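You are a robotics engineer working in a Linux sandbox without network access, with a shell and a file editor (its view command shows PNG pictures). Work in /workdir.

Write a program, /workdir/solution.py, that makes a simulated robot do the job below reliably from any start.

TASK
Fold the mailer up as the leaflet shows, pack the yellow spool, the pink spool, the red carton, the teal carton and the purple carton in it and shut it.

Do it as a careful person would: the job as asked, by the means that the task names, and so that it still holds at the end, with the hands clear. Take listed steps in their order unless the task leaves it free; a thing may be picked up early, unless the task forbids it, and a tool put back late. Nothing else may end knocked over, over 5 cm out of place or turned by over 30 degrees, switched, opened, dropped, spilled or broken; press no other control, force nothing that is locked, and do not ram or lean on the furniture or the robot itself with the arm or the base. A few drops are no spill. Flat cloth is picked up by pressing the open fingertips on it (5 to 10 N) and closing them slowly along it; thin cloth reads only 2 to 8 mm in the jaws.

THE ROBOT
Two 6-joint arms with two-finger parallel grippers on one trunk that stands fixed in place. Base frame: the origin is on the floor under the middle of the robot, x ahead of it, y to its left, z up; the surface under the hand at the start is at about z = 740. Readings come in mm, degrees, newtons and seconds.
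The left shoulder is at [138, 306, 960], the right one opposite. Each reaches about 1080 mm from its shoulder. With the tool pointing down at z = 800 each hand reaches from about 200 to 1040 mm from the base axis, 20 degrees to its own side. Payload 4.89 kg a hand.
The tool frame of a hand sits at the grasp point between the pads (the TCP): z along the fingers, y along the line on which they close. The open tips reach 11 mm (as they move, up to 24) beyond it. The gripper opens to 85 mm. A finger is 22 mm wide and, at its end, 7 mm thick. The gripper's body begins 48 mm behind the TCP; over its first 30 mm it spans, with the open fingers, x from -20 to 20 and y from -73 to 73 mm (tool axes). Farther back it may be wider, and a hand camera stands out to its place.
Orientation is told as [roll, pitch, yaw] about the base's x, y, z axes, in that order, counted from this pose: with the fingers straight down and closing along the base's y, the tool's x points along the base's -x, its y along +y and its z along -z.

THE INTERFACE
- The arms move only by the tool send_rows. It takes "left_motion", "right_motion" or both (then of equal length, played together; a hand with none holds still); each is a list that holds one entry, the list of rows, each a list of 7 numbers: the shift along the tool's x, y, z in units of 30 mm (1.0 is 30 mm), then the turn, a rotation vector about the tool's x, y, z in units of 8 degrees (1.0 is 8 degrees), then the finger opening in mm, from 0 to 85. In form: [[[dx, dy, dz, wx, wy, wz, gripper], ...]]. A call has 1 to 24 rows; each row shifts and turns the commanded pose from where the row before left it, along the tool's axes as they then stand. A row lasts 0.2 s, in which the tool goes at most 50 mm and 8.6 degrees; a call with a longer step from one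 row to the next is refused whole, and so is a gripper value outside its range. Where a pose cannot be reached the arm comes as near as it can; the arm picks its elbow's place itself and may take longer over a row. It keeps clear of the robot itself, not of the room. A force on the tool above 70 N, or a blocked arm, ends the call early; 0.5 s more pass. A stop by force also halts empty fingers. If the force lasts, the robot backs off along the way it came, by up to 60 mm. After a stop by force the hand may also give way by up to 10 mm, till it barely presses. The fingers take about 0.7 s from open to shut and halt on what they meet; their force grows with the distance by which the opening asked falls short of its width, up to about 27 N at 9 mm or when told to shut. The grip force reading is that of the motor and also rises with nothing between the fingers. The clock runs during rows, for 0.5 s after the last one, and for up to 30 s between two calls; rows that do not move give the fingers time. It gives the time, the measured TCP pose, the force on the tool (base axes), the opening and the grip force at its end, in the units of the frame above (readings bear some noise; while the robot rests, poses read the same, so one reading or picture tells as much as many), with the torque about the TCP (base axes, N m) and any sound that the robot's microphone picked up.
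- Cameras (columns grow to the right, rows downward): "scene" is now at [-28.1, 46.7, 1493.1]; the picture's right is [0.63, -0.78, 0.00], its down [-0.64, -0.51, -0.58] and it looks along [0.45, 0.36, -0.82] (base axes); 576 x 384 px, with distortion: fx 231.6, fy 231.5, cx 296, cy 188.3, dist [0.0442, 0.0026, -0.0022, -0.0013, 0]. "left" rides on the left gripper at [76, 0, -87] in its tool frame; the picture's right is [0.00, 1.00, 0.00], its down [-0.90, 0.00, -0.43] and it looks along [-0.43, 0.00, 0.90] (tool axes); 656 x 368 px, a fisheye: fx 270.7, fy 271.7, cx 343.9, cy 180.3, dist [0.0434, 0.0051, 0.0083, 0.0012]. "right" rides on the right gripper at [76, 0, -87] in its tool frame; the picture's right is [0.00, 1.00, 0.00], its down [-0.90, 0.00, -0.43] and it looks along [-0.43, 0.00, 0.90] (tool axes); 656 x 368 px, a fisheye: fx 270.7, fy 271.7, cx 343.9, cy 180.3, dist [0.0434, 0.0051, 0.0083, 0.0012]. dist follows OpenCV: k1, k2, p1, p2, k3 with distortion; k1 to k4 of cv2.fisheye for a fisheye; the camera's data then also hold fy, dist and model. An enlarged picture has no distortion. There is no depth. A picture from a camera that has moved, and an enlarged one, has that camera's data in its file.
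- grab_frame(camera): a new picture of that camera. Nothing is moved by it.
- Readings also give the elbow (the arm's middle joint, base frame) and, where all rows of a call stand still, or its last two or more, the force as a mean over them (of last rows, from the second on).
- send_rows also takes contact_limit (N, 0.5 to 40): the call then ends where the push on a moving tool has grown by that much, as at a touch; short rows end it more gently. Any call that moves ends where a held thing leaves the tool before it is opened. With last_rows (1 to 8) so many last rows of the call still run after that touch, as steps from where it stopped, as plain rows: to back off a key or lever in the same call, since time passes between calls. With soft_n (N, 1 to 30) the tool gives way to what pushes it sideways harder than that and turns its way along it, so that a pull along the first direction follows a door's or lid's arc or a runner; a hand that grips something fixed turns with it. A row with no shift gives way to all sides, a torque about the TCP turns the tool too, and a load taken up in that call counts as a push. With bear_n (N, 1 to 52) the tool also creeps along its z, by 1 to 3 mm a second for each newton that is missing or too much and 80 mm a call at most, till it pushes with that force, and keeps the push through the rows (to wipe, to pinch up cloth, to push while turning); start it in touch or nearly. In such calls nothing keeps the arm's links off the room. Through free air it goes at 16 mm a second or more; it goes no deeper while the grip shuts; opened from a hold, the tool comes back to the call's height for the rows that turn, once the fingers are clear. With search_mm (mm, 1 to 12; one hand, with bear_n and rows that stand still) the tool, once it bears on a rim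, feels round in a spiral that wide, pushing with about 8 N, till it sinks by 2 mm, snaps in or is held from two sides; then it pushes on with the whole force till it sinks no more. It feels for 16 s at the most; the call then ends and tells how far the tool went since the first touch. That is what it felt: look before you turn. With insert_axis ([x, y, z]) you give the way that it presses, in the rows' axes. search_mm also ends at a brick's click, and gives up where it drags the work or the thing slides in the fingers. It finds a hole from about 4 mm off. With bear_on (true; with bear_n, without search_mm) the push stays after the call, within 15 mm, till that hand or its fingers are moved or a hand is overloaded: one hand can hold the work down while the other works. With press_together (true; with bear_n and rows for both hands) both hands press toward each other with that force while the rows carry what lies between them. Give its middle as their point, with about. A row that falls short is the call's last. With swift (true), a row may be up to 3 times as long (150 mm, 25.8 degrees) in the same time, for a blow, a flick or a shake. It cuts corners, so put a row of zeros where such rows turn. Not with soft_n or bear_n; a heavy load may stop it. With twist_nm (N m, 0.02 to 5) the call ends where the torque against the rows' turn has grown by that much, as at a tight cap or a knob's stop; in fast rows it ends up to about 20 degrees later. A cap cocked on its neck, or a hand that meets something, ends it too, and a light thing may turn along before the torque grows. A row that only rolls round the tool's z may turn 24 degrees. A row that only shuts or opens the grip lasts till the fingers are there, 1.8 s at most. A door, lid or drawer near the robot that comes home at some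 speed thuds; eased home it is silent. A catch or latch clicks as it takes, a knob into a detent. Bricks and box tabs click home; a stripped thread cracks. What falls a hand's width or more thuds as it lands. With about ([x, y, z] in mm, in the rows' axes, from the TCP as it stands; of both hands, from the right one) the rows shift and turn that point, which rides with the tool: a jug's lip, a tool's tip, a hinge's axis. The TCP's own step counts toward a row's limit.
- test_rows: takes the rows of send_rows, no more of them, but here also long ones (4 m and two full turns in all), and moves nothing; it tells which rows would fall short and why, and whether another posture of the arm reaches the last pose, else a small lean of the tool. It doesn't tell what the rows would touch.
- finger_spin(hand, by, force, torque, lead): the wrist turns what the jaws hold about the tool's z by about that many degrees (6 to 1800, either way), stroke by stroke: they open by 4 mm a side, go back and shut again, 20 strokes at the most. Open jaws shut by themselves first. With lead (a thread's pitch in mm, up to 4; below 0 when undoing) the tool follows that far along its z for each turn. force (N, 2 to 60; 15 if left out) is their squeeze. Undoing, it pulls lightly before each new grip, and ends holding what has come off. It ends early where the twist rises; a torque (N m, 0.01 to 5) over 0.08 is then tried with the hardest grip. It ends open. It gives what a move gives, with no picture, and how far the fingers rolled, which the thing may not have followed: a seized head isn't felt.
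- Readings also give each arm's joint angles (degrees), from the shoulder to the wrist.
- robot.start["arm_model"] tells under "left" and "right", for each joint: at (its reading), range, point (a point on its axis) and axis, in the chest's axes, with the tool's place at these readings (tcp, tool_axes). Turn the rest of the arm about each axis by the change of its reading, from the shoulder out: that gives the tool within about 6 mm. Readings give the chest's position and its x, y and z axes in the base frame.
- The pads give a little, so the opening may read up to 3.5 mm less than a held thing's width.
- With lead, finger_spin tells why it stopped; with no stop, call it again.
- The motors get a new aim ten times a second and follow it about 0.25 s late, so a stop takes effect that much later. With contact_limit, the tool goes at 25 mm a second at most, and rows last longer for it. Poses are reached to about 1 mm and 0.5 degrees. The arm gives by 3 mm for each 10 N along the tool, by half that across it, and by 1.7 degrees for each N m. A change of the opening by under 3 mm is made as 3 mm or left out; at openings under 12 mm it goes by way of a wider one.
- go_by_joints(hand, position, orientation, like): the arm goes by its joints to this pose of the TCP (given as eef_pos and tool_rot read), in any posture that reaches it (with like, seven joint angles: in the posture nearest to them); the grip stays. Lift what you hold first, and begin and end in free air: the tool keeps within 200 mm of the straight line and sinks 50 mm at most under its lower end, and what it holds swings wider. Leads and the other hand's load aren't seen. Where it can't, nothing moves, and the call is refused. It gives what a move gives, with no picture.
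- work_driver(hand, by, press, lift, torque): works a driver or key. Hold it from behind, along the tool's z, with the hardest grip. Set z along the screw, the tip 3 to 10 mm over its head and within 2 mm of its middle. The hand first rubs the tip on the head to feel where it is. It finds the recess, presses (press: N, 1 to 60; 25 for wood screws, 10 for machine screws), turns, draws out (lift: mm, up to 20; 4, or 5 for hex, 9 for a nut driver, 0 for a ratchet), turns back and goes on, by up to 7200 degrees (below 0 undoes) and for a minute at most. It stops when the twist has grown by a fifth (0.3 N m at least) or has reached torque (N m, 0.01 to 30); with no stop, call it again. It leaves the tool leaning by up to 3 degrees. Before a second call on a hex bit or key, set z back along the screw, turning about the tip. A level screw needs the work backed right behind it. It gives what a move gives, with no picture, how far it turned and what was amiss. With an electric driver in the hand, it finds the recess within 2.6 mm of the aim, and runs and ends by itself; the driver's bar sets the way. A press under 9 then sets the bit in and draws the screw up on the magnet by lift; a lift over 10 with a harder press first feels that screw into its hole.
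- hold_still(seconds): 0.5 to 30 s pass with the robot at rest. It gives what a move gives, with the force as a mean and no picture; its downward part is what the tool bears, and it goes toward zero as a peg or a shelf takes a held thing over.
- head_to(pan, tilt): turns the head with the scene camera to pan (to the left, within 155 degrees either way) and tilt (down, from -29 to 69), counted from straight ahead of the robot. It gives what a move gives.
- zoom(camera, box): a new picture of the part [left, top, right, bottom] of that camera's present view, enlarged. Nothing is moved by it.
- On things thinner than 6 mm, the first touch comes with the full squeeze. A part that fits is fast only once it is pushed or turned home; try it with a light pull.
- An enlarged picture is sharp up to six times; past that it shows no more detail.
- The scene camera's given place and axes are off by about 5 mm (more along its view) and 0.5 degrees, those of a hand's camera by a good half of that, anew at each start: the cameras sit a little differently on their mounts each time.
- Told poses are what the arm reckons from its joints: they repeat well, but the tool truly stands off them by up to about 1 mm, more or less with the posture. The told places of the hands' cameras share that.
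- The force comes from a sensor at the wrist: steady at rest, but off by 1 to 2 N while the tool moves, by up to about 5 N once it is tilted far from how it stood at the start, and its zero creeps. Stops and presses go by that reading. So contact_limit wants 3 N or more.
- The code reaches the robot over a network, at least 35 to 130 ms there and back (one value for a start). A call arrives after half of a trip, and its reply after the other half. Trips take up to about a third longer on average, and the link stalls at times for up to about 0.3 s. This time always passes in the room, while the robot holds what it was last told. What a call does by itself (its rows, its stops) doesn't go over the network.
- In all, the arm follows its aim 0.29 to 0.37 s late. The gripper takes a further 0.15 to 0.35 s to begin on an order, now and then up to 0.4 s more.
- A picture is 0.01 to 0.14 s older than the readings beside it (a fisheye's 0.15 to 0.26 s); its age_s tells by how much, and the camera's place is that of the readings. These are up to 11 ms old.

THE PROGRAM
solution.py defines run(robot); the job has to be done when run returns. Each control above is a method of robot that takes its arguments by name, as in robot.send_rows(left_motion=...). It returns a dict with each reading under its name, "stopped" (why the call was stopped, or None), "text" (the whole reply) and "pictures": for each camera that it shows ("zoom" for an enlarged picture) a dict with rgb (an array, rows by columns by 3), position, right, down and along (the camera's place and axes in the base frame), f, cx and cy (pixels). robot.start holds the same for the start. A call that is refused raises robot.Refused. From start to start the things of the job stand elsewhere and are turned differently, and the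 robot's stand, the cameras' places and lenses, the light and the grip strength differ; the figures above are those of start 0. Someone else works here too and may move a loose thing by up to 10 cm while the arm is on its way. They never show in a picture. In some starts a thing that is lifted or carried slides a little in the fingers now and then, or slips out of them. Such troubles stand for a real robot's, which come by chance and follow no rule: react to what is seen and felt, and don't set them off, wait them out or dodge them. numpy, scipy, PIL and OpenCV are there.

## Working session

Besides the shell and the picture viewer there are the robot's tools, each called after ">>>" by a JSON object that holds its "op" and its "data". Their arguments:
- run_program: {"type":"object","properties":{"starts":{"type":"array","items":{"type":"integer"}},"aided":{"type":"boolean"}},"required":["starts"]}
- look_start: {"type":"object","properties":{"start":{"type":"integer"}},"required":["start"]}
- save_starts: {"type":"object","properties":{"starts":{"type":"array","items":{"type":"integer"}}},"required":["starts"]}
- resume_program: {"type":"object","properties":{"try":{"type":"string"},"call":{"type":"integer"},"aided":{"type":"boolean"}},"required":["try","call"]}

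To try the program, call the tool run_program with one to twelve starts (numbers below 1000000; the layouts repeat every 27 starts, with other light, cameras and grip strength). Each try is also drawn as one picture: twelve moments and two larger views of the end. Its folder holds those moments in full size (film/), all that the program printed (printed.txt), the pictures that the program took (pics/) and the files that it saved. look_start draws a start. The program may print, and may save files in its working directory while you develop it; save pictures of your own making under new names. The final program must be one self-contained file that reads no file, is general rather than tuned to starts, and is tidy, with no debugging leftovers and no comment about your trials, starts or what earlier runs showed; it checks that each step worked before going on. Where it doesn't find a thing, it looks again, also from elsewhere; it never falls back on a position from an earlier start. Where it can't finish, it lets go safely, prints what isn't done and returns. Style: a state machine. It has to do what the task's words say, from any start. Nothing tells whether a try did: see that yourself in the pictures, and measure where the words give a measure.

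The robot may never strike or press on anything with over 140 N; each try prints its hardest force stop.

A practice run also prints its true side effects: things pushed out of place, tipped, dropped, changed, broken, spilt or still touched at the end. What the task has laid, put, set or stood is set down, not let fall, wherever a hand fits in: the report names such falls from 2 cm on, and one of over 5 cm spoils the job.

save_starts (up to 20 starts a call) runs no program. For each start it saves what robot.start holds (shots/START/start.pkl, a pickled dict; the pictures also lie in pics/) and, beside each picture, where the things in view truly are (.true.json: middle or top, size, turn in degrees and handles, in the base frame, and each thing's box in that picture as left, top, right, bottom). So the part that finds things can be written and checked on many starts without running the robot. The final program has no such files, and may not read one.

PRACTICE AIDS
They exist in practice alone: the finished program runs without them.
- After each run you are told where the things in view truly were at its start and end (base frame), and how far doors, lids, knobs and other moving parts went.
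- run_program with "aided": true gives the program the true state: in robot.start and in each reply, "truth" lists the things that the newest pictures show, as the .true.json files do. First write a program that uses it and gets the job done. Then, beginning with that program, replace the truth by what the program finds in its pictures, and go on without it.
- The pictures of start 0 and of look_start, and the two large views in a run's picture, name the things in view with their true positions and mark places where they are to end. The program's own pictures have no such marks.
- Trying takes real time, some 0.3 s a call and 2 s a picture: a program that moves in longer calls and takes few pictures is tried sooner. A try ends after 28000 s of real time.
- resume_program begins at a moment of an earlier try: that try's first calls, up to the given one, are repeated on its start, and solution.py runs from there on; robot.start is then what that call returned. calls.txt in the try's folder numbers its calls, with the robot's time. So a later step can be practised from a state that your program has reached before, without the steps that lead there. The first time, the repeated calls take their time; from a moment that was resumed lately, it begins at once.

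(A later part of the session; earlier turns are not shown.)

>>> {"op": "run_program", "data": {"starts": [236,237,241,243,250,251,257,220], "aided": true}}

```text
start 236: the program ran to its end; ended at 805 s after 477 calls; force stops 0; side effects: none; picture: runs/061_start236/film.png
truly, at the start (base frame, mm): mailer middle [681.0, 124.0, 741.0], turned -132.0 degrees; yellow spool middle [789.0, 344.0, 748.0], turned 162.0 degrees; mailer inside top [682.0, 122.0, 743.0], turned -132.0 degrees; pink spool middle [953.0, 248.0, 748.0], turned 19.0 degrees; red carton middle [510.0, -73.0, 748.0], turned 112.0 degrees; teal carton middle [348.0, -33.0, 748.0], turned -21.0 degrees; purple carton middle [639.0, -119.0, 748.0], turned -159.0 degrees; mailer left front ear middle [692.0, 282.0, 741.0], turned to -0.0 degrees (shut 90.0, open 0.0); mailer right lid wing middle [744.0, -89.0, 741.0], turned to 0.0 degrees (shut 90.0, open 0.0); mailer right back ear middle [667.0, -33.0, 741.0], turned to 0.0 degrees (shut 90.0, open 0.0); mailer inner wall middle [569.0, 224.0, 741.0], turned to -0.0 degrees (shut 90.0, open 0.0); mailer wall top middle [589.0, 206.0, 741.0], turned to -0.0 degrees (shut 90.0, open 0.0); light switch rocker middle [978.0, -201.0, 1243.0], turned to 7.0 degrees (shut -7.0, open 7.0); mailer front wall middle [609.0, 188.0, 741.0], turned to -0.0 degrees (shut 90.0, open 0.0); mailer left side middle [765.0, 217.0, 741.0], turned to 0.0 degrees (shut 90.0, open 0.0); mailer right side middle [596.0, 30.0, 741.0], turned to 0.0 degrees (shut 90.0, open 0.0)
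truly, at the end (base frame, mm): mailer middle [600.0, 63.0, 741.0], turned -74.0 degrees
truly, parts that move: mailer left front ear turns from 90 (shut) to 0 (open) degrees: -0 at the start, -60.6 to 146.1 on the way, 89.6 at the end; mailer right lid wing turns from 90 (shut) to 0 (open) degrees: 0 at the start, 0 to 159.3 on the way, 92.1 at the end; mailer right back ear turns from 90 (shut) to 0 (open) degrees: 0 at the start, -68 to 164.4 on the way, 89.4 at the end; mailer inner wall turns from 90 (shut) to 0 (open) degrees: -0 at the start, -0 to 109 on the way, 91.2 at the end; mailer wall top turns from 90 (shut) to 0 (open) degrees: -0 at the start, -0 to 97.2 on the way, 88 at the end; light switch rocker turns from -7 (shut) to 7 (open) degrees: 7 at the start, 7 to 7 on the way, 7 at the end; mailer front wall turns from 90 (shut) to 0 (open) degrees: -0 at the start, -0.1 to 90.6 on the way, 89.4 at the end; mailer left side turns from 90 (shut) to 0 (open) degrees: 0 at the start, 0 to 155.4 on the way, 89.9 at the end
Trouble trying to pack the things: the red carton has slipped out.

start 237: the program ran to its end; ended at 924 s after 570 calls; force stops 0; side effects: pink spool was let fall 4 cm into its place; picture: runs/061_start237/film.png
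truly, at the start (base frame, mm): mailer middle [694.0, -53.0, 741.0], turned -128.0 degrees; yellow spool middle [907.0, 35.0, 748.0], turned -155.0 degrees; mailer inside top [695.0, -54.0, 743.0], turned -128.0 degrees; pink spool middle [817.0, 191.0, 748.0], turned 136.0 degrees; red carton middle [444.0, -71.0, 748.0], turned -97.0 degrees; teal carton middle [473.0, -277.0, 748.0], turned 106.0 degrees; purple carton middle [539.0, -218.0, 748.0], turned -178.0 degrees; mailer inner wall middle [575.0, 39.0, 741.0], turned to -0.0 degrees (shut 90.0, open 0.0); mailer wall top middle [596.0, 22.0, 741.0], turned to -0.0 degrees (shut 90.0, open 0.0); mailer right side middle [617.0, -153.0, 741.0], turned to 0.0 degrees (shut 90.0, open 0.0); mailer right back ear middle [693.0, -210.0, 741.0], turned to 0.0 degrees (shut 90.0, open 0.0); mailer left front ear middle [693.0, 106.0, 741.0], turned to -0.0 degrees (shut 90.0, open 0.0); mailer front wall middle [618.0, 5.0, 741.0], turned to -0.0 degrees (shut 90.0, open 0.0); mailer right front ear middle [540.0, -93.0, 741.0], turned to -0.0 degrees (shut 90.0, open 0.0); mailer right lid wing middle [774.0, -259.0, 741.0], turned to 0.0 degrees (shut 90.0, open 0.0); light switch rocker middle [943.0, -307.0, 1243.0], turned to 7.0 degrees (shut -7.0, open 7.0)
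truly, at the end (base frame, mm): mailer middle [562.0, -72.0, 741.0], turned -112.0 degrees; yellow spool middle [587.0, -15.0, 751.0], turned 109.0 degrees; mailer inside top [564.0, -72.0, 743.0], turned -112.0 degrees; pink spool middle [542.0, -127.0, 751.0], turned 77.0 degrees; red carton middle [571.0, -76.0, 751.0], turned -112.0 degrees; teal carton middle [532.0, -60.0, 751.0], turned 69.0 degrees; purple carton middle [607.0, -90.0, 751.0], turned -111.0 degrees; mailer right side middle [524.0, -166.0, 766.0], turned to 89.7 degrees (shut 90.0, open 0.0)
truly, parts that move: mailer inner wall turns from 90 (shut) to 0 (open) degrees: -0 at the start, -0 to 116.6 on the way, 87 at the end; mailer wall top turns from 90 (shut) to 0 (open) degrees: -0 at the start, -0 to 93.8 on the way, 92.2 at the end; mailer right side turns from 90 (shut) to 0 (open) degrees: 0 at the start, 0 to 155.4 on the way, 89.7 at the end; mailer right back ear turns from 90 (shut) to 0 (open) degrees: 0 at the start, -60.6 to 164.5 on the way, 90 at the end; mailer left front ear turns from 90 (shut) to 0 (open) degrees: -0 at the start, -62.4 to 145.1 on the way, 89.6 at the end; mailer front wall turns from 90 (shut) to 0 (open) degrees: -0 at the start, -0.1 to 90.7 on the way, 89.4 at the end; mailer right front ear turns from 90 (shut) to 0 (open) degrees: -0 at the start, -60.7 to 144.3 on the way, 89.6 at the end; mailer right lid wing turns from 90 (shut) to 0 (open) degrees: 0 at the start, 0 to 158.4 on the way, 91.1 at the end
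Trouble trying to pack the things: the pink spool has slipped out.
Trouble trying to shut the lid: stopped in row 2 (right hand): the held thing left the tool; the commanded pose is now the measured one.
Trouble trying to make room to work: the mailer is not to be seen.
Trouble trying to make room to work: the mailer is not to be seen.
Trouble trying to make room to work: the mailer is not to be seen.
Trouble trying to make room to work: the mailer is not to be seen.
Trouble trying to make room to work: the mailer is not to be seen.
Not done: shut the lid.

start 241: the program ran to its end; ended at 889 s after 539 calls; force stops 0; side effects: none; picture: runs/061_start241/film.png
truly, at the start (base frame, mm): mailer middle [563.0, 372.0, 741.0], turned -108.0 degrees; yellow spool middle [468.0, 620.0, 748.0], turned 17.0 degrees; mailer inside top [565.0, 372.0, 743.0], turned -108.0 degrees; pink spool middle [338.0, 664.0, 748.0], turned 172.0 degrees; red carton middle [327.0, 181.0, 748.0], turned -95.0 degrees; teal carton middle [489.0, 127.0, 748.0], turned 80.0 degrees; purple carton middle [553.0, 50.0, 748.0], turned 73.0 degrees; mailer inner wall middle [421.0, 419.0, 741.0], turned to -0.0 degrees (shut 90.0, open 0.0); mailer wall top middle [446.0, 411.0, 741.0], turned to -0.0 degrees (shut 90.0, open 0.0); mailer left front ear middle [510.0, 522.0, 741.0], turned to -0.0 degrees (shut 90.0, open 0.0); mailer front wall middle [472.0, 402.0, 741.0], turned to -0.0 degrees (shut 90.0, open 0.0); mailer right back ear middle [614.0, 223.0, 741.0], turned to 0.0 degrees (shut 90.0, open 0.0); mailer right front ear middle [431.0, 284.0, 741.0], turned to -0.0 degrees (shut 90.0, open 0.0); mailer left side middle [603.0, 491.0, 741.0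], turned to 0.0 degrees (shut 90.0, open 0.0); mailer right side middle [524.0, 253.0, 741.0], turned to 0.0 degrees (shut 90.0, open 0.0); mailer right lid wing middle [707.0, 203.0, 741.0], turned to 0.0 degrees (shut 90.0, open 0.0)
truly, at the end (base frame, mm): mailer middle [480.0, 113.0, 741.0], turned -97.0 degrees; mailer right lid wing middle [473.0, 16.0, 776.0], turned to 91.9 degrees (shut 90.0, open 0.0)
truly, parts that move: mailer inner wall turns from 90 (shut) to 0 (open) degrees: -0 at the start, -0 to 109.3 on the way, 93 at the end; mailer wall top turns from 90 (shut) to 0 (open) degrees: -0 at the start, -0 to 90.1 on the way, 86.2 at the end; mailer left front ear turns from 90 (shut) to 0 (open) degrees: -0 at the start, -63.2 to 146.7 on the way, 89.6 at the end; mailer front wall turns from 90 (shut) to 0 (open) degrees: -0 at the start, -0.1 to 90.6 on the way, 89.4 at the end; mailer right back ear turns from 90 (shut) to 0 (open) degrees: 0 at the start, -64.3 to 165.4 on the way, 89.4 at the end; mailer right front ear turns from 90 (shut) to 0 (open) degrees: -0 at the start, -64.3 to 144 on the way, 89.6 at the end; mailer left side turns from 90 (shut) to 0 (open) degrees: 0 at the start, 0 to 156.2 on the way, 89.7 at the end; mailer right side turns from 90 (shut) to 0 (open) degrees: 0 at the start, 0 to 156.5 on the way, 89.7 at the end
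Trouble trying to pack the things: the yellow spool has slipped out.

start 243: the program ran to its end; ended at 925 s after 533 calls; force stops 0; side effects: mo snaps was dropped, not set down; teal carton was let fall 7 cm into its place; picture: runs/061_start243/film.png
truly, at the start (base frame, mm): mailer middle [454.0, 372.0, 741.0], turned -82.0 degrees; yellow spool middle [455.0, 604.0, 748.0], turned 29.0 degrees; mailer inside top [456.0, 372.0, 743.0], turned -82.0 degrees; pink spool middle [424.0, 702.0, 748.0], turned 138.0 degrees; red carton middle [294.0, 209.0, 748.0], turned 8.0 degrees; teal carton middle [610.0, 165.0, 748.0], turned 18.0 degrees; purple carton middle [494.0, 89.0, 748.0], turned -29.0 degrees; mailer left front ear middle [340.0, 482.0, 741.0], turned to -0.0 degrees (shut 90.0, open 0.0); mailer left side middle [436.0, 496.0, 741.0], turned to 0.0 degrees (shut 90.0, open 0.0); mailer front wall middle [359.0, 358.0, 741.0], turned to -0.0 degrees (shut 90.0, open 0.0); mailer wall top middle [332.0, 354.0, 741.0], turned to -0.0 degrees (shut 90.0, open 0.0); mailer inner wall middle [306.0, 350.0, 741.0], turned to -0.0 degrees (shut 90.0, open 0.0); mailer left back ear middle [530.0, 510.0, 741.0], turned to 0.0 degrees (shut 90.0, open 0.0); mailer back wall middle [549.0, 386.0, 741.0], turned to -0.0 degrees (shut 90.0, open 0.0); mailer left lid wing middle [625.0, 513.0, 741.0], turned to 0.0 degrees (shut 90.0, open 0.0); mailer right front ear middle [376.0, 234.0, 741.0], turned to -0.0 degrees (shut 90.0, open 0.0)
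truly, at the end (base frame, mm): mailer middle [345.0, 452.0, 741.0], turned -109.0 degrees; yellow spool middle [455.0, 604.0, 748.0], turned 29.0 degrees; mailer inside top [346.0, 452.0, 743.0], turned -109.0 degrees; red carton middle [363.0, 437.0, 751.0], turned -108.0 degrees; teal carton middle [366.0, 359.0, 769.0], turned -24.0 degrees; purple carton middle [399.0, 438.0, 752.0], turned -108.0 degrees; mailer wall top middle [280.0, 475.0, 790.0], turned to 86.7 degrees (shut 90.0, open 0.0); mailer left side middle [379.0, 548.0, 766.0], turned to 90.0 degrees (shut 90.0, open 0.0); mailer inner wall middle [284.0, 474.0, 766.0], turned to 92.4 degrees (shut 90.0, open 0.0); mailer front wall middle [277.0, 476.0, 766.0], turned to 89.4 degrees (shut 90.0, open 0.0); mailer left back ear middle [432.0, 501.0, 765.0], turned to 94.9 degrees (shut 90.0, open 0.0); mailer left lid wing middle [534.0, 488.0, 813.0], turned to 91.9 degrees (shut 90.0, open 0.0); mailer back wall middle [432.0, 421.0, 753.0], turned to 29.1 degrees (shut 90.0, open 0.0); mailer right side middle [311.0, 357.0, 766.0], turned to 90.0 degrees (shut 90.0, open 0.0); mailer lid middle [508.0, 395.0, 796.0], turned to -1.4 degrees (shut 90.0, open 0.0); mailer right back ear middle [386.0, 359.0, 765.0], turned to 85.7 degrees (shut 90.0, open 0.0)
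truly, parts that move: mailer left front ear turns from 90 (shut) to 0 (open) degrees: -0 at the start, -68 to 146.6 on the way, 89.6 at the end; mailer left side turns from 90 (shut) to 0 (open) degrees: 0 at the start, 0 to 157.6 on the way, 90 at the end; mailer front wall turns from 90 (shut) to 0 (open) degrees: -0 at the start, -0 to 90.5 on the way, 89.4 at the end; mailer wall top turns from 90 (shut) to 0 (open) degrees: -0 at the start, -0 to 97.9 on the way, 86.7 at the end; mailer inner wall turns from 90 (shut) to 0 (open) degrees: -0 at the start, -0 to 109.1 on the way, 92.4 at the end; mailer left back ear turns from 90 (shut) to 0 (open) degrees: 0 at the start, -68 to 167.4 on the way, 94.9 at the end; mailer back wall turns from 90 (shut) to 0 (open) degrees: -0 at the start, -0.2 to 50.1 on the way, 29.1 at the end; mailer left lid wing turns from 90 (shut) to 0 (open) degrees: 0 at the start, 0 to 158.8 on the way, 91.9 at the end
Trouble trying to pack the things: the teal carton has slipped out.
Trouble trying to make room to work: the teal carton cannot be gripped.
Trouble trying to make room to work: the teal carton cannot be gripped.
Trouble trying to make room to work: the mailer is not to be seen.
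Trouble trying to make room to work: the mailer is not to be seen.
Trouble trying to make room to work: the mailer is not to be seen.
Not done: pack the things, shut the lid.

start 250: the program ran to its end; ended at 824 s after 475 calls; force stops 1, the hardest at 84 N; side effects: none; picture: runs/061_start250/film.png
truly, at the start (base frame, mm): mailer middle [592.0, 5.0, 741.0], turned -106.0 degrees; yellow spool middle [690.0, 252.0, 748.0], turned 87.0 degrees; mailer inside top [593.0, 4.0, 743.0], turned -106.0 degrees; pink spool middle [618.0, 339.0, 748.0], turned -31.0 degrees; red carton middle [456.0, -227.0, 748.0], turned -123.0 degrees; teal carton middle [597.0, -313.0, 748.0], turned 172.0 degrees; purple carton middle [727.0, -289.0, 748.0], turned 61.0 degrees; mailer left front ear middle [533.0, 152.0, 741.0], turned to -0.0 degrees (shut 90.0, open 0.0); mailer left side middle [627.0, 125.0, 741.0], turned to 0.0 degrees (shut 90.0, open 0.0); mailer front wall middle [500.0, 31.0, 741.0], turned to -0.0 degrees (shut 90.0, open 0.0); mailer wall top middle [473.0, 39.0, 741.0], turned to -0.0 degrees (shut 90.0, open 0.0); mailer inner wall middle [448.0, 46.0, 741.0], turned to -0.0 degrees (shut 90.0, open 0.0); mailer right back ear middle [648.0, -142.0, 741.0], turned to 0.0 degrees (shut 90.0, open 0.0); mailer right lid wing middle [742.0, -159.0, 741.0], turned to 0.0 degrees (shut 90.0, open 0.0); mailer left back ear middle [718.0, 99.0, 741.0], turned to 0.0 degrees (shut 90.0, open 0.0); mailer right side middle [557.0, -116.0, 741.0], turned to 0.0 degrees (shut 90.0, open 0.0)
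truly, at the end (base frame, mm): mailer middle [580.0, -59.0, 741.0], turned -100.0 degrees; bell sinker middle [505.0, 510.0, 753.0], turned -90.0 degrees
truly, parts that move: mailer left front ear turns from 90 (shut) to 0 (open) degrees: -0 at the start, -61.5 to 144.7 on the way, 89.6 at the end; mailer left side turns from 90 (shut) to 0 (open) degrees: 0 at the start, 0 to 155.7 on the way, 90 at the end; mailer front wall turns from 90 (shut) to 0 (open) degrees: -0 at the start, -0.1 to 90.7 on the way, 89.4 at the end; mailer wall top turns from 90 (shut) to 0 (open) degrees: -0 at the start, -0 to 97.3 on the way, 86.7 at the end; mailer inner wall turns from 90 (shut) to 0 (open) degrees: -0 at the start, -0 to 109.2 on the way, 92.4 at the end; mailer right back ear turns from 90 (shut) to 0 (open) degrees: 0 at the start, -69.1 to 165.4 on the way, 89.4 at the end; mailer right lid wing turns from 90 (shut) to 0 (open) degrees: 0 at the start, 0 to 160.5 on the way, 93.1 at the end; mailer left back ear turns from 90 (shut) to 0 (open) degrees: 0 at the start, -61.5 to 165.6 on the way, 89.4 at the end
Trouble trying to pack the things: the pink spool has slipped out.
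Trouble trying to make room to work: stopped in row 4 (left hand): the force on the tool passed its limit at 84 N (the readings are from after the stop); the commanded pose is now the measured one.

start 251: the program ran to its end; ended at 1099 s after 640 calls; force stops 0; side effects: red carton was let fall 5 cm into its place; picture: runs/061_start251/film.png
truly, at the start (base frame, mm): mailer middle [399.0, 426.0, 741.0], turned -93.0 degrees; yellow spool middle [316.0, 686.0, 748.0], turned -153.0 degrees; mailer inside top [400.0, 426.0, 743.0], turned -93.0 degrees; pink spool middle [414.0, 646.0, 748.0], turned -96.0 degrees; red carton middle [429.0, 120.0, 748.0], turned 171.0 degrees; teal carton middle [552.0, 79.0, 748.0], turned -72.0 degrees; purple carton middle [658.0, 245.0, 748.0], turned 34.0 degrees; mailer left side middle [405.0, 552.0, 741.0], turned to 0.0 degrees (shut 90.0, open 0.0); mailer left back ear middle [500.0, 547.0, 741.0], turned to 0.0 degrees (shut 90.0, open 0.0); mailer left front ear middle [308.0, 557.0, 741.0], turned to -0.0 degrees (shut 90.0, open 0.0); mailer left lid wing middle [594.0, 531.0, 741.0], turned to 0.0 degrees (shut 90.0, open 0.0); leaflet middle [701.0, 817.0, 873.0], turned -93.0 degrees; mailer back wall middle [494.0, 421.0, 741.0], turned to -0.0 degrees (shut 90.0, open 0.0); mailer front wall middle [303.0, 431.0, 741.0], turned to -0.0 degrees (shut 90.0, open 0.0); mailer lid middle [585.0, 416.0, 741.0], turned to -0.0 degrees (shut 90.0, open 0.0); mailer wall top middle [276.0, 433.0, 741.0], turned to -0.0 degrees (shut 90.0, open 0.0)
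truly, at the end (base frame, mm): mailer middle [481.0, 155.0, 741.0], turned -89.0 degrees
truly, parts that move: mailer left side turns from 90 (shut) to 0 (open) degrees: 0 at the start, 0 to 157.9 on the way, 89.9 at the end; mailer left back ear turns from 90 (shut) to 0 (open) degrees: 0 at the start, -68.9 to 164.1 on the way, 89.4 at the end; mailer left front ear turns from 90 (shut) to 0 (open) degrees: -0 at the start, -69 to 145.5 on the way, 89.6 at the end; mailer left lid wing turns from 90 (shut) to 0 (open) degrees: 0 at the start, 0 to 161.6 on the way, 93.8 at the end; mailer back wall turns from 90 (shut) to 0 (open) degrees: -0 at the start, -0 to 90.7 on the way, 87.2 at the end; mailer front wall turns from 90 (shut) to 0 (open) degrees: -0 at the start, -0.1 to 90.6 on the way, 89.4 at the end; mailer lid turns from 90 (shut) to 0 (open) degrees: -0 at the start, -0 to 91.2 on the way, 91.2 at the end; mailer wall top turns from 90 (shut) to 0 (open) degrees: -0 at the start, -0 to 97 on the way, 88.7 at the end
Trouble trying to pack the things: the purple carton has slipped out.
Trouble trying to pack the things: the red carton has slipped out.
Trouble trying to pack the things: the yellow spool has slipped out.
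Trouble trying to pack the things: the pink spool has slipped out.

start 257: the program ran to its end; ended at 954 s after 553 calls; force stops 0; side effects: none; picture: runs/061_start257/film.png
truly, at the start (base frame, mm): mailer middle [426.0, 31.0, 741.0], turned -87.0 degrees; yellow spool middle [546.0, 274.0, 748.0], turned 2.0 degrees; mailer inside top [428.0, 31.0, 743.0], turned -87.0 degrees; pink spool middle [309.0, 229.0, 748.0], turned -6.0 degrees; red carton middle [454.0, -235.0, 748.0], turned -16.0 degrees; teal carton middle [366.0, -307.0, 748.0], turned 8.0 degrees; purple carton middle [548.0, -317.0, 748.0], turned 27.0 degrees; mailer left lid wing middle [609.0, 155.0, 741.0], turned to 0.0 degrees (shut 90.0, open 0.0); mailer lid middle [612.0, 40.0, 741.0], turned to -0.0 degrees (shut 90.0, open 0.0); mailer lid flap middle [698.0, 44.0, 741.0], turned to 0.0 degrees (shut 90.0, open 0.0); mailer left back ear middle [515.0, 161.0, 741.0], turned to 0.0 degrees (shut 90.0, open 0.0); leaflet middle [776.0, 353.0, 873.0], turned -92.0 degrees; mailer back wall middle [522.0, 35.0, 741.0], turned to -0.0 degrees (shut 90.0, open 0.0); mailer left side middle [420.0, 156.0, 741.0], turned to 0.0 degrees (shut 90.0, open 0.0); mailer right lid wing middle [621.0, -75.0, 741.0], turned to 0.0 degrees (shut 90.0, open 0.0); mailer right back ear middle [527.0, -90.0, 741.0], turned to 0.0 degrees (shut 90.0, open 0.0)
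truly, at the end (base frame, mm): mailer middle [462.0, -22.0, 741.0], turned -74.0 degrees; bell sinker middle [405.0, 510.0, 753.0], turned -90.0 degrees; bell sinker middle [405.0, 580.0, 753.0], turned -90.0 degrees; red bead pot middle [515.0, 510.0, 753.0], turned -90.0 degrees; blue swivel pot middle [515.0, 580.0, 753.0], turned -90.0 degrees; bell sinker middle [405.0, 650.0, 753.0], turned -90.0 degrees; mailer left side middle [433.0, 75.0, 766.0], turned to 90.1 degrees (shut 90.0, open 0.0); mailer left lid wing middle [439.0, 71.0, 771.0], turned to 93.4 degrees (shut 90.0, open 0.0); mailer right side middle [490.0, -120.0, 766.0], turned to 90.0 degrees (shut 90.0, open 0.0); yellow shot pot middle [515.0, 650.0, 753.0], turned -90.0 degrees
truly, parts that move: mailer left lid wing turns from 90 (shut) to 0 (open) degrees: 0 at the start, 0 to 162.1 on the way, 93.4 at the end; mailer lid turns from 90 (shut) to 0 (open) degrees: -0 at the start, -0 to 92.7 on the way, 92.7 at the end; mailer lid flap turns from 90 (shut) to 0 (open) degrees: 0 at the start, 0 to 107 on the way, 86.9 at the end; mailer left back ear turns from 90 (shut) to 0 (open) degrees: 0 at the start, -65.7 to 165.5 on the way, 89.4 at the end; mailer back wall turns from 90 (shut) to 0 (open) degrees: -0 at the start, -0 to 90.7 on the way, 87.4 at the end; mailer left side turns from 90 (shut) to 0 (open) degrees: 0 at the start, 0 to 156.9 on the way, 90.1 at the end; mailer right lid wing turns from 90 (shut) to 0 (open) degrees: 0 at the start, 0 to 157.7 on the way, 90.9 at the end; mailer right back ear turns from 90 (shut) to 0 (open) degrees: 0 at the start, -60.4 to 164.3 on the way, 89.4 at the end
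Trouble trying to pack the things: the purple carton has slipped out.
Trouble trying to pack the things: the teal carton has slipped out.
Trouble trying to pack the things: stopped in row 10 (left hand): the held thing left the tool; the commanded pose is now the measured one.
Trouble trying to pack the things: the pink spool has slipped out.

start 220: the program ran to its end; ended at 1030 s after 582 calls; force stops 0; side effects: purple carton was let fall 5 cm into its place; picture: runs/061_start220/film.png
truly, at the start (base frame, mm): mailer middle [756.0, 4.0, 741.0], turned -139.0 degrees; yellow spool middle [863.0, 243.0, 748.0], turned -143.0 degrees; mailer inside top [757.0, 3.0, 743.0], turned -139.0 degrees; pink spool middle [912.0, 129.0, 748.0], turned 154.0 degrees; red carton middle [513.0, -62.0, 748.0], turned 120.0 degrees; teal carton middle [549.0, -212.0, 748.0], turned -93.0 degrees; purple carton middle [688.0, -280.0, 748.0], turned 43.0 degrees; mailer right back ear middle [723.0, -150.0, 741.0], turned to 0.0 degrees (shut 90.0, open 0.0); mailer right lid wing middle [791.0, -214.0, 741.0], turned to 0.0 degrees (shut 90.0, open 0.0); mailer right side middle [661.0, -77.0, 741.0], turned to 0.0 degrees (shut 90.0, open 0.0); mailer inner wall middle [659.0, 118.0, 741.0], turned to -0.0 degrees (shut 90.0, open 0.0); mailer wall top middle [676.0, 98.0, 741.0], turned to -0.0 degrees (shut 90.0, open 0.0); mailer front wall middle [694.0, 77.0, 741.0], turned to -0.0 degrees (shut 90.0, open 0.0); mailer right front ear middle [597.0, -3.0, 741.0], turned to -0.0 degrees (shut 90.0, open 0.0); mailer back wall middle [818.0, -68.0, 741.0], turned to -0.0 degrees (shut 90.0, open 0.0); mailer left front ear middle [788.0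, 160.0, 741.0], turned to -0.0 degrees (shut 90.0, open 0.0)
truly, at the end (base frame, mm): mailer middle [590.0, -118.0, 741.0], turned -98.0 degrees
truly, parts that move: mailer right back ear turns from 90 (shut) to 0 (open) degrees: 0 at the start, -56.9 to 165.7 on the way, 90.6 at the end; mailer right lid wing turns from 90 (shut) to 0 (open) degrees: 0 at the start, 0 to 158.2 on the way, 91.7 at the end; mailer right side turns from 90 (shut) to 0 (open) degrees: 0 at the start, 0 to 154.3 on the way, 89.9 at the end; mailer inner wall turns from 90 (shut) to 0 (open) degrees: -0 at the start, -0 to 109.1 on the way, 91.5 at the end; mailer wall top turns from 90 (shut) to 0 (open) degrees: -0 at the start, -0 to 97.5 on the way, 87.7 at the end; mailer front wall turns from 90 (shut) to 0 (open) degrees: -0 at the start, -0.1 to 90.7 on the way, 89.4 at the end; mailer right front ear turns from 90 (shut) to 0 (open) degrees: -0 at the start, -56.9 to 146.4 on the way, 89.6 at the end; mailer back wall turns from 90 (shut) to 0 (open) degrees: -0 at the start, -0 to 90.7 on the way, 87.4 at the end
Trouble trying to pack the things: the purple carton has slipped out.
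Trouble trying to pack the things: stopped in row 6 (right hand): the held thing left the tool; the commanded pose is now the measured one.
Trouble trying to pack the things: the yellow spool has slipped out.
```

```bash
cd /workdir && dev/sm 061; cat dev/lg; dev/lg 061 237 | tail -70 | cut -c1-230
```

```text
== 061_start220 |  bw=87 fw=89 iw=92 lbe=91 lfe=90 llw=94 ls=90 lid=92 lf=88 rbe=91 rfe=90 rlw=92 rs=90 wt=88
     !! FAILED pack_item the purple carton has slipped out
     !! FAILED pack_item stopped in row 6 (right hand): the held thing left the tool; the commanded pose is now the measured one
     !! FAILED pack_item the yellow spool has slipped out
     Trouble trying to pack the things: the purple carton has slipped out.
     Trouble trying to pack the things: stopped in row 6 (right hand): the held thing left the tool; the commanded pose is now the measured one.
     Trouble trying to pack the things: the yellow spool has slipped out.
== 061_start236 |  bw=87 fw=89 iw=91 lbe=89 lfe=90 llw=92 ls=90 lid=90 lf=89 rbe=89 rfe=90 rlw=92 rs=90 wt=88
     !! FAILED pack_item the red carton has slipped out
     Trouble trying to pack the things: the red carton has slipped out.
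== 061_start237 |  fw=89 iw=87 lbe=90 lfe=90 llw=90 ls=90 lid=89 lf=63 rbe=90 rfe=90 rlw=91 rs=90 wt=92
     !! FAILED pack_item the pink spool has slipped out
     !! FAILED shut_lid stopped in row 2 (right hand): the held thing left the tool; the commanded pose is now the measured one
     !! FAILED locate the mailer is not to be seen
     !! FAILED slide the mailer is not to be seen
     !! FAILED arrange the mailer is not to be seen
     !! FAILED locate the mailer is not to be seen
     !! FAILED arrange the mailer is not to be seen
     !! FAILED locate the mailer is not to be seen
     !! FAILED arrange the mailer is not to be seen
     !! FAILED locate the mailer is not to be seen
     !! FAILED arrange the mailer is not to be seen
     !! FAILED locate the mailer is not to be seen
     !! FAILED arrange the mailer is not to be seen
     Trouble trying to pack the things: the pink spool has slipped out.
     Trouble trying to shut the lid: stopped in row 2 (right hand): the held thing left the tool; the commanded pose is now the measured one.
     Trouble trying to make room to work: the mailer is not to be seen.
     Trouble trying to make room to work: the mailer is not to be seen.
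     Trouble trying to make room to work: the mailer is not to be seen.
     Trouble trying to make room to work: the mailer is not to be seen.
     Trouble trying to make room to work: the mailer is not to be seen.
     Not done: shut the lid.
== 061_start241 |  bw=87 fw=89 iw=93 lbe=89 lfe=90 llw=91 ls=90 lid=89 lf=90 rbe=89 rfe=90 rlw=92 rs=90 wt=86
     !! FAILED pack_item the yellow spool has slipped out
     Trouble trying to pack the things: the yellow spool has slipped out.
== 061_start243 |  bw=40 fw=89 iw=92 lbe=96 lfe=90 llw=92 ls=90 lf=50 rbe=90 rfe=90 rlw=92 rs=92 wt=87
     !! FAILED pack_item the teal carton has slipped out
     !! FAILED lay_flat the teal carton cannot be gripped
     !! FAILED arrange the teal carton cannot be gripped
     !! FAILED lay_flat the teal carton cannot be gripped
     !! FAILED arrange the teal carton cannot be gripped
     !! FAILED locate the mailer is not to be seen
     !! FAILED arrange the mailer is not to be seen
     !! FAILED locate the mailer is not to be seen
     !! FAILED arrange the mailer is not to be seen
     !! FAILED locate the mailer is not to be seen
     !! FAILED arrange the mailer is not to be seen
     Trouble trying to pack the things: the teal carton has slipped out.
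     Trouble trying to make room to work: the teal carton cannot be gripped.
     Trouble trying to make room to work: the teal carton cannot be gripped.
     Trouble trying to make room to work: the mailer is not to be seen.
     Trouble trying to make room to work: the mailer is not to be seen.
     Trouble trying to make room to work: the mailer is not to be seen.
     Not done: pack the things, shut the lid.
== 061_start250 |  bw=87 fw=89 iw=92 lbe=89 lfe=90 llw=93 ls=90 lid=91 lf=88 rbe=89 rfe=90 rlw=93 rs=90 wt=87
     !! FAILED pack_item the pink spool has slipped out
     !! FAILED slide stopped in row 4 (left hand): the force on the tool passed its limit at 84 N (the readings are from after the stop); the commanded pose is now the measured one
     !! FAILED arrange stopped in row 4 (left hand): the force on the tool passed its limit at 84 N (the readings are from after the stop); the commanded pose is now the measured one
     Trouble trying to pack the things: the pink spool has slipped out.
     Trouble trying to make room to work: stopped in row 4 (left hand): the force on the tool passed its limit at 84 N (the readings are from after the stop); the commanded pose is now the measured one.
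     stop 406 slide:1885 stopped in row 4 (left hand): the force on the tool passed its limit a
     stop !! slide stopped in row 4 (left hand): the force on the tool passed its limit a
     stop !! arrange stopped in row 4 (left hand): the force on the tool passed its limit a
== 061_start251 |  bw=87 fw=89 iw=90 lbe=89 lfe=90 llw=94 ls=90 lid=91 lf=88 rbe=89 rfe=90 rlw=92 rs=90 wt=89
     !! FAILED pack_item the purple carton has slipped out
     !! FAILED pack_item the red carton has slipped out
     !! FAILED pack_item the yellow spool has slipped out
     !! FAILED pack_item the pink spool has slipped out
     Trouble trying to pack the things: the purple carton has slipped out.
     Trouble trying to pack the things: the red carton has slipped out.
     Trouble trying to pack the things: the yellow spool has slipped out.
     Trouble trying to pack the things: the pink spool has slipped out.
== 061_start257 |  bw=87 fw=89 iw=90 lbe=89 lfe=90 llw=94 ls=90 lid=93 lf=87 rbe=89 rfe=90 rlw=91 rs=90 wt=89
     !! FAILED pack_item the purple carton has slipped out
     !! FAILED pack_item the teal carton has slipped out
     !! FAILED pack_item stopped in row 10 (left hand): the held thing left the tool; the commanded pose is now the measured one
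     !! FAILED pack_item the pink spool has slipped out
     Trouble trying to pack the things: the purple carton has slipped out.
     Trouble trying to pack the things: the teal carton has slipped out.
     Trouble trying to pack the things: stopped in row 10 (left hand): the held thing left the tool; the commanded pose is now the measured one.
     Trouble trying to pack the things: the pink spool has slipped out.
#!/bin/bash
# lg run start from to : compact log between call numbers
awk -v a=${3:-0} -v b=${4:-9999} '{ if ($1 ~ /^[0-9]+$/) n=$1; if (n>=a && n<=b) print }' /workdir/runs/$1_start$2/log.txt | sed -e 's/ stops so far: [0-9]*, the hardest at [0-9]* N//' -e 's/; the commanded pose.*//' -e 's/(the readings are.*//' -e 's/  */ /g' -e 's/\[ /[/g' -e 's/ \]/]/g' | grep -v "@ locate" | cut -c1-${5:-200}
 fit teal carton right [566.1 -60.1 68.] 0.61 [-0.9 -0.1]
 fit yellow spool right [623.4 -16.4 0.] 0.11 [0.4 0.6]
 fit yellow spool scene [624.4 -16.4 0.] 0.84 [1.4 0.6]
 fit yellow spool right [623.4 -16.4 0.] 0.09 [0.4 0.6]
 fit pink spool right [575.1 -127.4 0.] 0.8 [-0.9 0.6]
 fit pink spool scene [578.1 -127.4 0.] 0.8 [2.1 0.6]
 fit pink spool right [575.1 -127.4 0.] 0.81 [-0.9 0.6]
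 items yellow[624.4 -18.4 0.]e[1.4 -1.4] pink[576.1 -126.4 0.]e[0.1 1.6] red[604.4 -76. 68.]e[-0.6 1.] teal[568.1 -59.1 68.]e[1.1 0.9] purple[641.3 -92.3 68.]e[0.3 0.7]
## shut_lid call 481 t 803.3 cpu 110
 482 811.9 approach:1572 l[-94.2 -70.8 89.2] F[-1.2 -0.3 0.4] w0.0 r[-20.7 264.9 171.5] F[0.1 -0.7 0.7] w0.0 | fw=89 iw=87 lbe=94 llw=91 ls=90 lf=50 rfe=90 wt=92 
 486 813.5 hold_corner:1223 l[-93.3 -69.8 61.4] F[0.3 0. 0.1] w0.0 | fw=89 iw=87 lbe=94 lfe=90 llw=91 ls=90 lf=50 wt=92 
 487 815.2 hold_corner:1224 l[-93.6 -69. 52.6] F[-1.1 -3.3 12.] w0.0 | fw=90 iw=87 lbe=94 lfe=90 llw=91 ls=90 lf=50 wt=92 
 488 816.4 swing_lid:1398 r[-20.6 260.2 57.] F[-0.1 0.2 0.6] w0.0 | fw=90 iw=87 lbe=94 lfe=90 llw=91 ls=90 lf=50 wt=92 
 489 821.9 swing_lid:1399 r[-21. 41.5 88.5] F[-1. 2.2 2.2] w0.0 | bw=91 fw=90 lbe=94 lfe=90 llw=91 ls=90 lid=47 lf=49 wt=92 
 490 823.1 swing_lid:1399 r[-21.4 34.1 77.9] F[0.6 0.9 3.1] w0.0 | bw=91 fw=90 lbe=94 lfe=90 llw=91 ls=90 lid=60 lf=49 wt=92 
 491 824.8 swing_lid:1402 r[-20.7 109.9 116.4] F[-0. 0.1 0.] w0.0 | bw=59 fw=90 iw=87 lfe=90 llw=91 ls=90 lid=32 lf=49 wt=92 
 492 828.6 tuck_flap:1417 r[-21.3 67.4 79.6] F[1.4 1.8 1.7] w61.9 | bw=81 fw=90 iw=87 lbe=94 lfe=90 llw=91 ls=90 lid=41 wt=92 
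 493 830.5 tuck_flap:1418 r[-21.3 46.4 56.7] F[1. 2.7 1.7] w61.9 | bw=91 lbe=94 lfe=90 llw=91 ls=90 lid=56 lf=49 rbe=94 wt=92 
 494 831.7 tuck_flap:1420 l[-104.2 -75.4 59.3] F[0.8 0.2 0.1] w0.0 | bw=91 lbe=94 lfe=90 llw=91 ls=90 lid=56 lf=49 rbe=94 wt=92 
 495 833.0 tuck_flap:1421 l[-110.6 -126.1 78.6] F[0.5 0.4 0.2] w0.0 | bw=91 lbe=94 lfe=90 llw=91 ls=90 lid=56 lf=49 rbe=94 rlw=92 
 496 833.8 tuck_flap:1422 r[-21.3 45.5 54.3] F[0.6 1.8 2.9] w61.9 | bw=91 lbe=94 lfe=90 llw=91 ls=90 lid=60 lf=49 rbe=94 rlw=92 
 497 835.9 tuck_flap:1423 l[-19.9 -92.7 88.4] F[0.4 -0.2 -0.2] w0.0 | bw=91 fw=89 iw=87 lbe=94 lfe=90 llw=91 lid=60 lf=49 wt=92 
 498 838.7 tuck_flap:1424 l[-20. -63.7 67.9] F[0.9 -5.5 -2.1] w0.0 | bw=83 fw=89 iw=87 lbe=90 lfe=90 llw=91 lid=64 lf=79 wt=92 
 499 840.9 tuck_flap:1426 l[-20.2 -62.6 58.] F[-0.5 -5.7 -4.1] w0.0 r[-21.3 45.2 57.2] F[4.5 2.8 17.] w65.3 | bw=83 fw=89 iw=87 lbe=89 lfe=90 llw=91 lid=66 lf=86 wt=92 
 500 842.4 tuck_flap:1426 l[-20. -63. 55.] F[1. -2.7 -0.7] w0.0 r[-21.5 46.1 52.] F[-0.2 5.2 9.2] w64.7 | bw=84 fw=89 iw=87 lbe=89 lfe=90 llw=91 lid=67 lf=86 wt=92 
 501 844.3 tuck_flap:1426 l[-20. -74.7 54.8] F[0.6 -1.8 -0.8] w0.0 r[-21.3 43.6 48.5] F[1.3 2.8 7.2] w64.7 | bw=87 fw=89 iw=87 lbe=89 lfe=90 llw=91 lid=67 lf=71 wt=92 
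 502 845.2 tuck_flap:1427 l[-30.2 -130.7 89.7] F[0.1 0.7 -1.2] w0.0 | bw=90 fw=89 lbe=90 llw=90 ls=90 lid=70 lf=50 rbe=90 wt=92 stopped in row 2 (right hand): the held thing left the tool; the comma 
!! FAILED shut_lid stopped in row 2 (right hand): the held thing left the tool
 503 847.3 let_go:1556 l[-30.3 -130.8 100.4] F[0.5 0.3 -0.8] w0.0 | bw=90 fw=89 lbe=90 llw=90 ls=90 lid=73 lf=50 rbe=90 wt=92 
 504 850.1 let_go:1556 r[-21.1 43.6 98.9] F[0.9 0.7 -0.4] w84.5 | bw=67 fw=89 iw=87 lbe=90 lfe=90 llw=90 lid=48 lf=50 wt=92 
## arrange call 504 t 850.1 cpu 111
## slide call 511 t 850.1 cpu 121
 512 864.2 park:1545 r[424.4 -78.6 288.9] F[-0.7 0.1 -0.1] w0.0 | fw=89 iw=87 lbe=90 llw=90 ls=90 lid=39 lf=49 rs=90 wt=92 
 513 867.9 slide:1881 l[0. 29.9 80.9] F[1.4 0. 0.8] w0.0 | bw=42 iw=87 lbe=90 llw=90 lid=44 lf=63 rbe=90 rlw=91 wt=92 
 516 869.9 slide:1885 l[-1.2 31.4 19.8] F[-4.5 -0. 15.6] w0.0 | fw=89 iw=87 lbe=90 ls=90 lid=89 rbe=90 rs=90 wt=92 
 519 872.4 slide:1889 l[-1.5 31.2 19.5] F[-8. -9.3 42.6] w0.0 | fw=89 iw=87 lbe=90 ls=90 lid=89 rbe=90 rs=90 wt=92 
 520 873.9 slide:1891 l[8.4 47.4 19.8] F[-7.1 -13. 42.1] w0.0 | fw=89 iw=87 lbe=90 ls=90 lid=88 rbe=90 rs=90 wt=92 
 521 875.7 slide:1893 l[-0.2 29.8 110.] F[-0.3 -0. -1.6] w0.0 | bw=18 iw=87 lbe=90 llw=90 lid=47 lf=63 rbe=90 rlw=91 wt=92 
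 527 882.7 park:1545 l[-277. -499.4 291.1] F[-0.7 0.4 -1.1] w0.0 | rlw=91 rs=90 
 528 883.6 park:1545 l[-277. -499.3 291.1] F[-0.9 0.5 -1.4] w0.0 | rlw=91 rs=90 
!! FAILED locate the mailer is not to be seen
!! FAILED slide the mailer is not to be seen
!! FAILED arrange the mailer is not to be seen
 532 887.0 let_go:1556 l[-277.8 -488.2 300.9] F[0.6 -0.8 -0.3] w0.0 | rlw=91 rs=90 
 533 889.1 let_go:1556 r[405.5 -259.8 298.6] F[0.6 -0.1 -0.1] w0.0 | rs=90 
## arrange call 533 t 889.1 cpu 125
 537 892.0 park:1545 l[-275.9 -489.2 289.8] F[0.2 -0.3 0.5] w0.0 | rs=90 
!! FAILED locate the mailer is not to be seen
!! FAILED arrange the mailer is not to be seen
 541 895.5 let_go:1556 l[-280.3 -487.1 299.6] F[0.3 -0.4 -0.7] w0.0 | rs=90 
 542 897.5 let_go:1556 r[404. -262.2 308.5] F[0.4 0.3 -0.5] w0.0 | rs=90 
## arrange call 542 t 897.5 cpu 127
 546 900.5 park:1545 r[405.7 -259.2 290.4] F[0.4 -0.2 0.3] w0.0 | rlw=91 rs=90 
!! FAILED locate the mailer is not to be seen
!! FAILED arrange the mailer is not to be seen
 550 903.9 let_go:1556 l[-278.8 -487.7 309.3] F[0.4 -0.4 -1.1] w0.0 | rlw=91 rs=90 
 551 905.9 let_go:1556 r[404.7 -260.5 300.] F[0.3 0.1 -0.6] w0.0 | rs=90 
## arrange call 551 t 905.9 cpu 129
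 555 908.9 park:1545 l[-277.7 -488.4 290.3] F[0.7 0.1 0.4] w0.0 r[405.4 -259.4 290.2] F[-0.2 0. 0.3] w0.0 | rlw=91 rs=90 
!! FAILED locate the mailer is not to be seen
!! FAILED arrange the mailer is not to be seen
 559 912.3 let_go:1556 l[-280.1 -486.5 300.] F[-0.2 -0.6 -1.2] w0.0 | rlw=91 rs=90 
 560 914.4 let_go:1556 r[404.2 -261.1 300.1] F[0.8 0.3 -1.2] w0.0 | rs=90 
## arrange call 560 t 914.4 cpu 132
 564 917.3 park:1545 l[-277.7 -487.4 290.2] F[-0.1 -0.1 0.] w0.0 r[405. -259.9 289.4] F[0.3 0.2 -0.3] w0.0 | rlw=91 rs=90 
!! FAILED locate the mailer is not to be seen
!! FAILED arrange the mailer is not to be seen
 568 920.7 let_go:1556 l[-276.6 -488.2 300.3] F[-0.3 -0.1 -0.9] w0.0 | rlw=91 rs=90 
 569 922.8 let_go:1556 r[405.6 -259.5 299.1] F[0.3 0.2 -1.4] w0.0 | rs=90 
 570 924.4 park:1545 l[-277.4 -488.3 289.8] F[-0.2 0.2 -0.5] w0.0 | rs=90 
```

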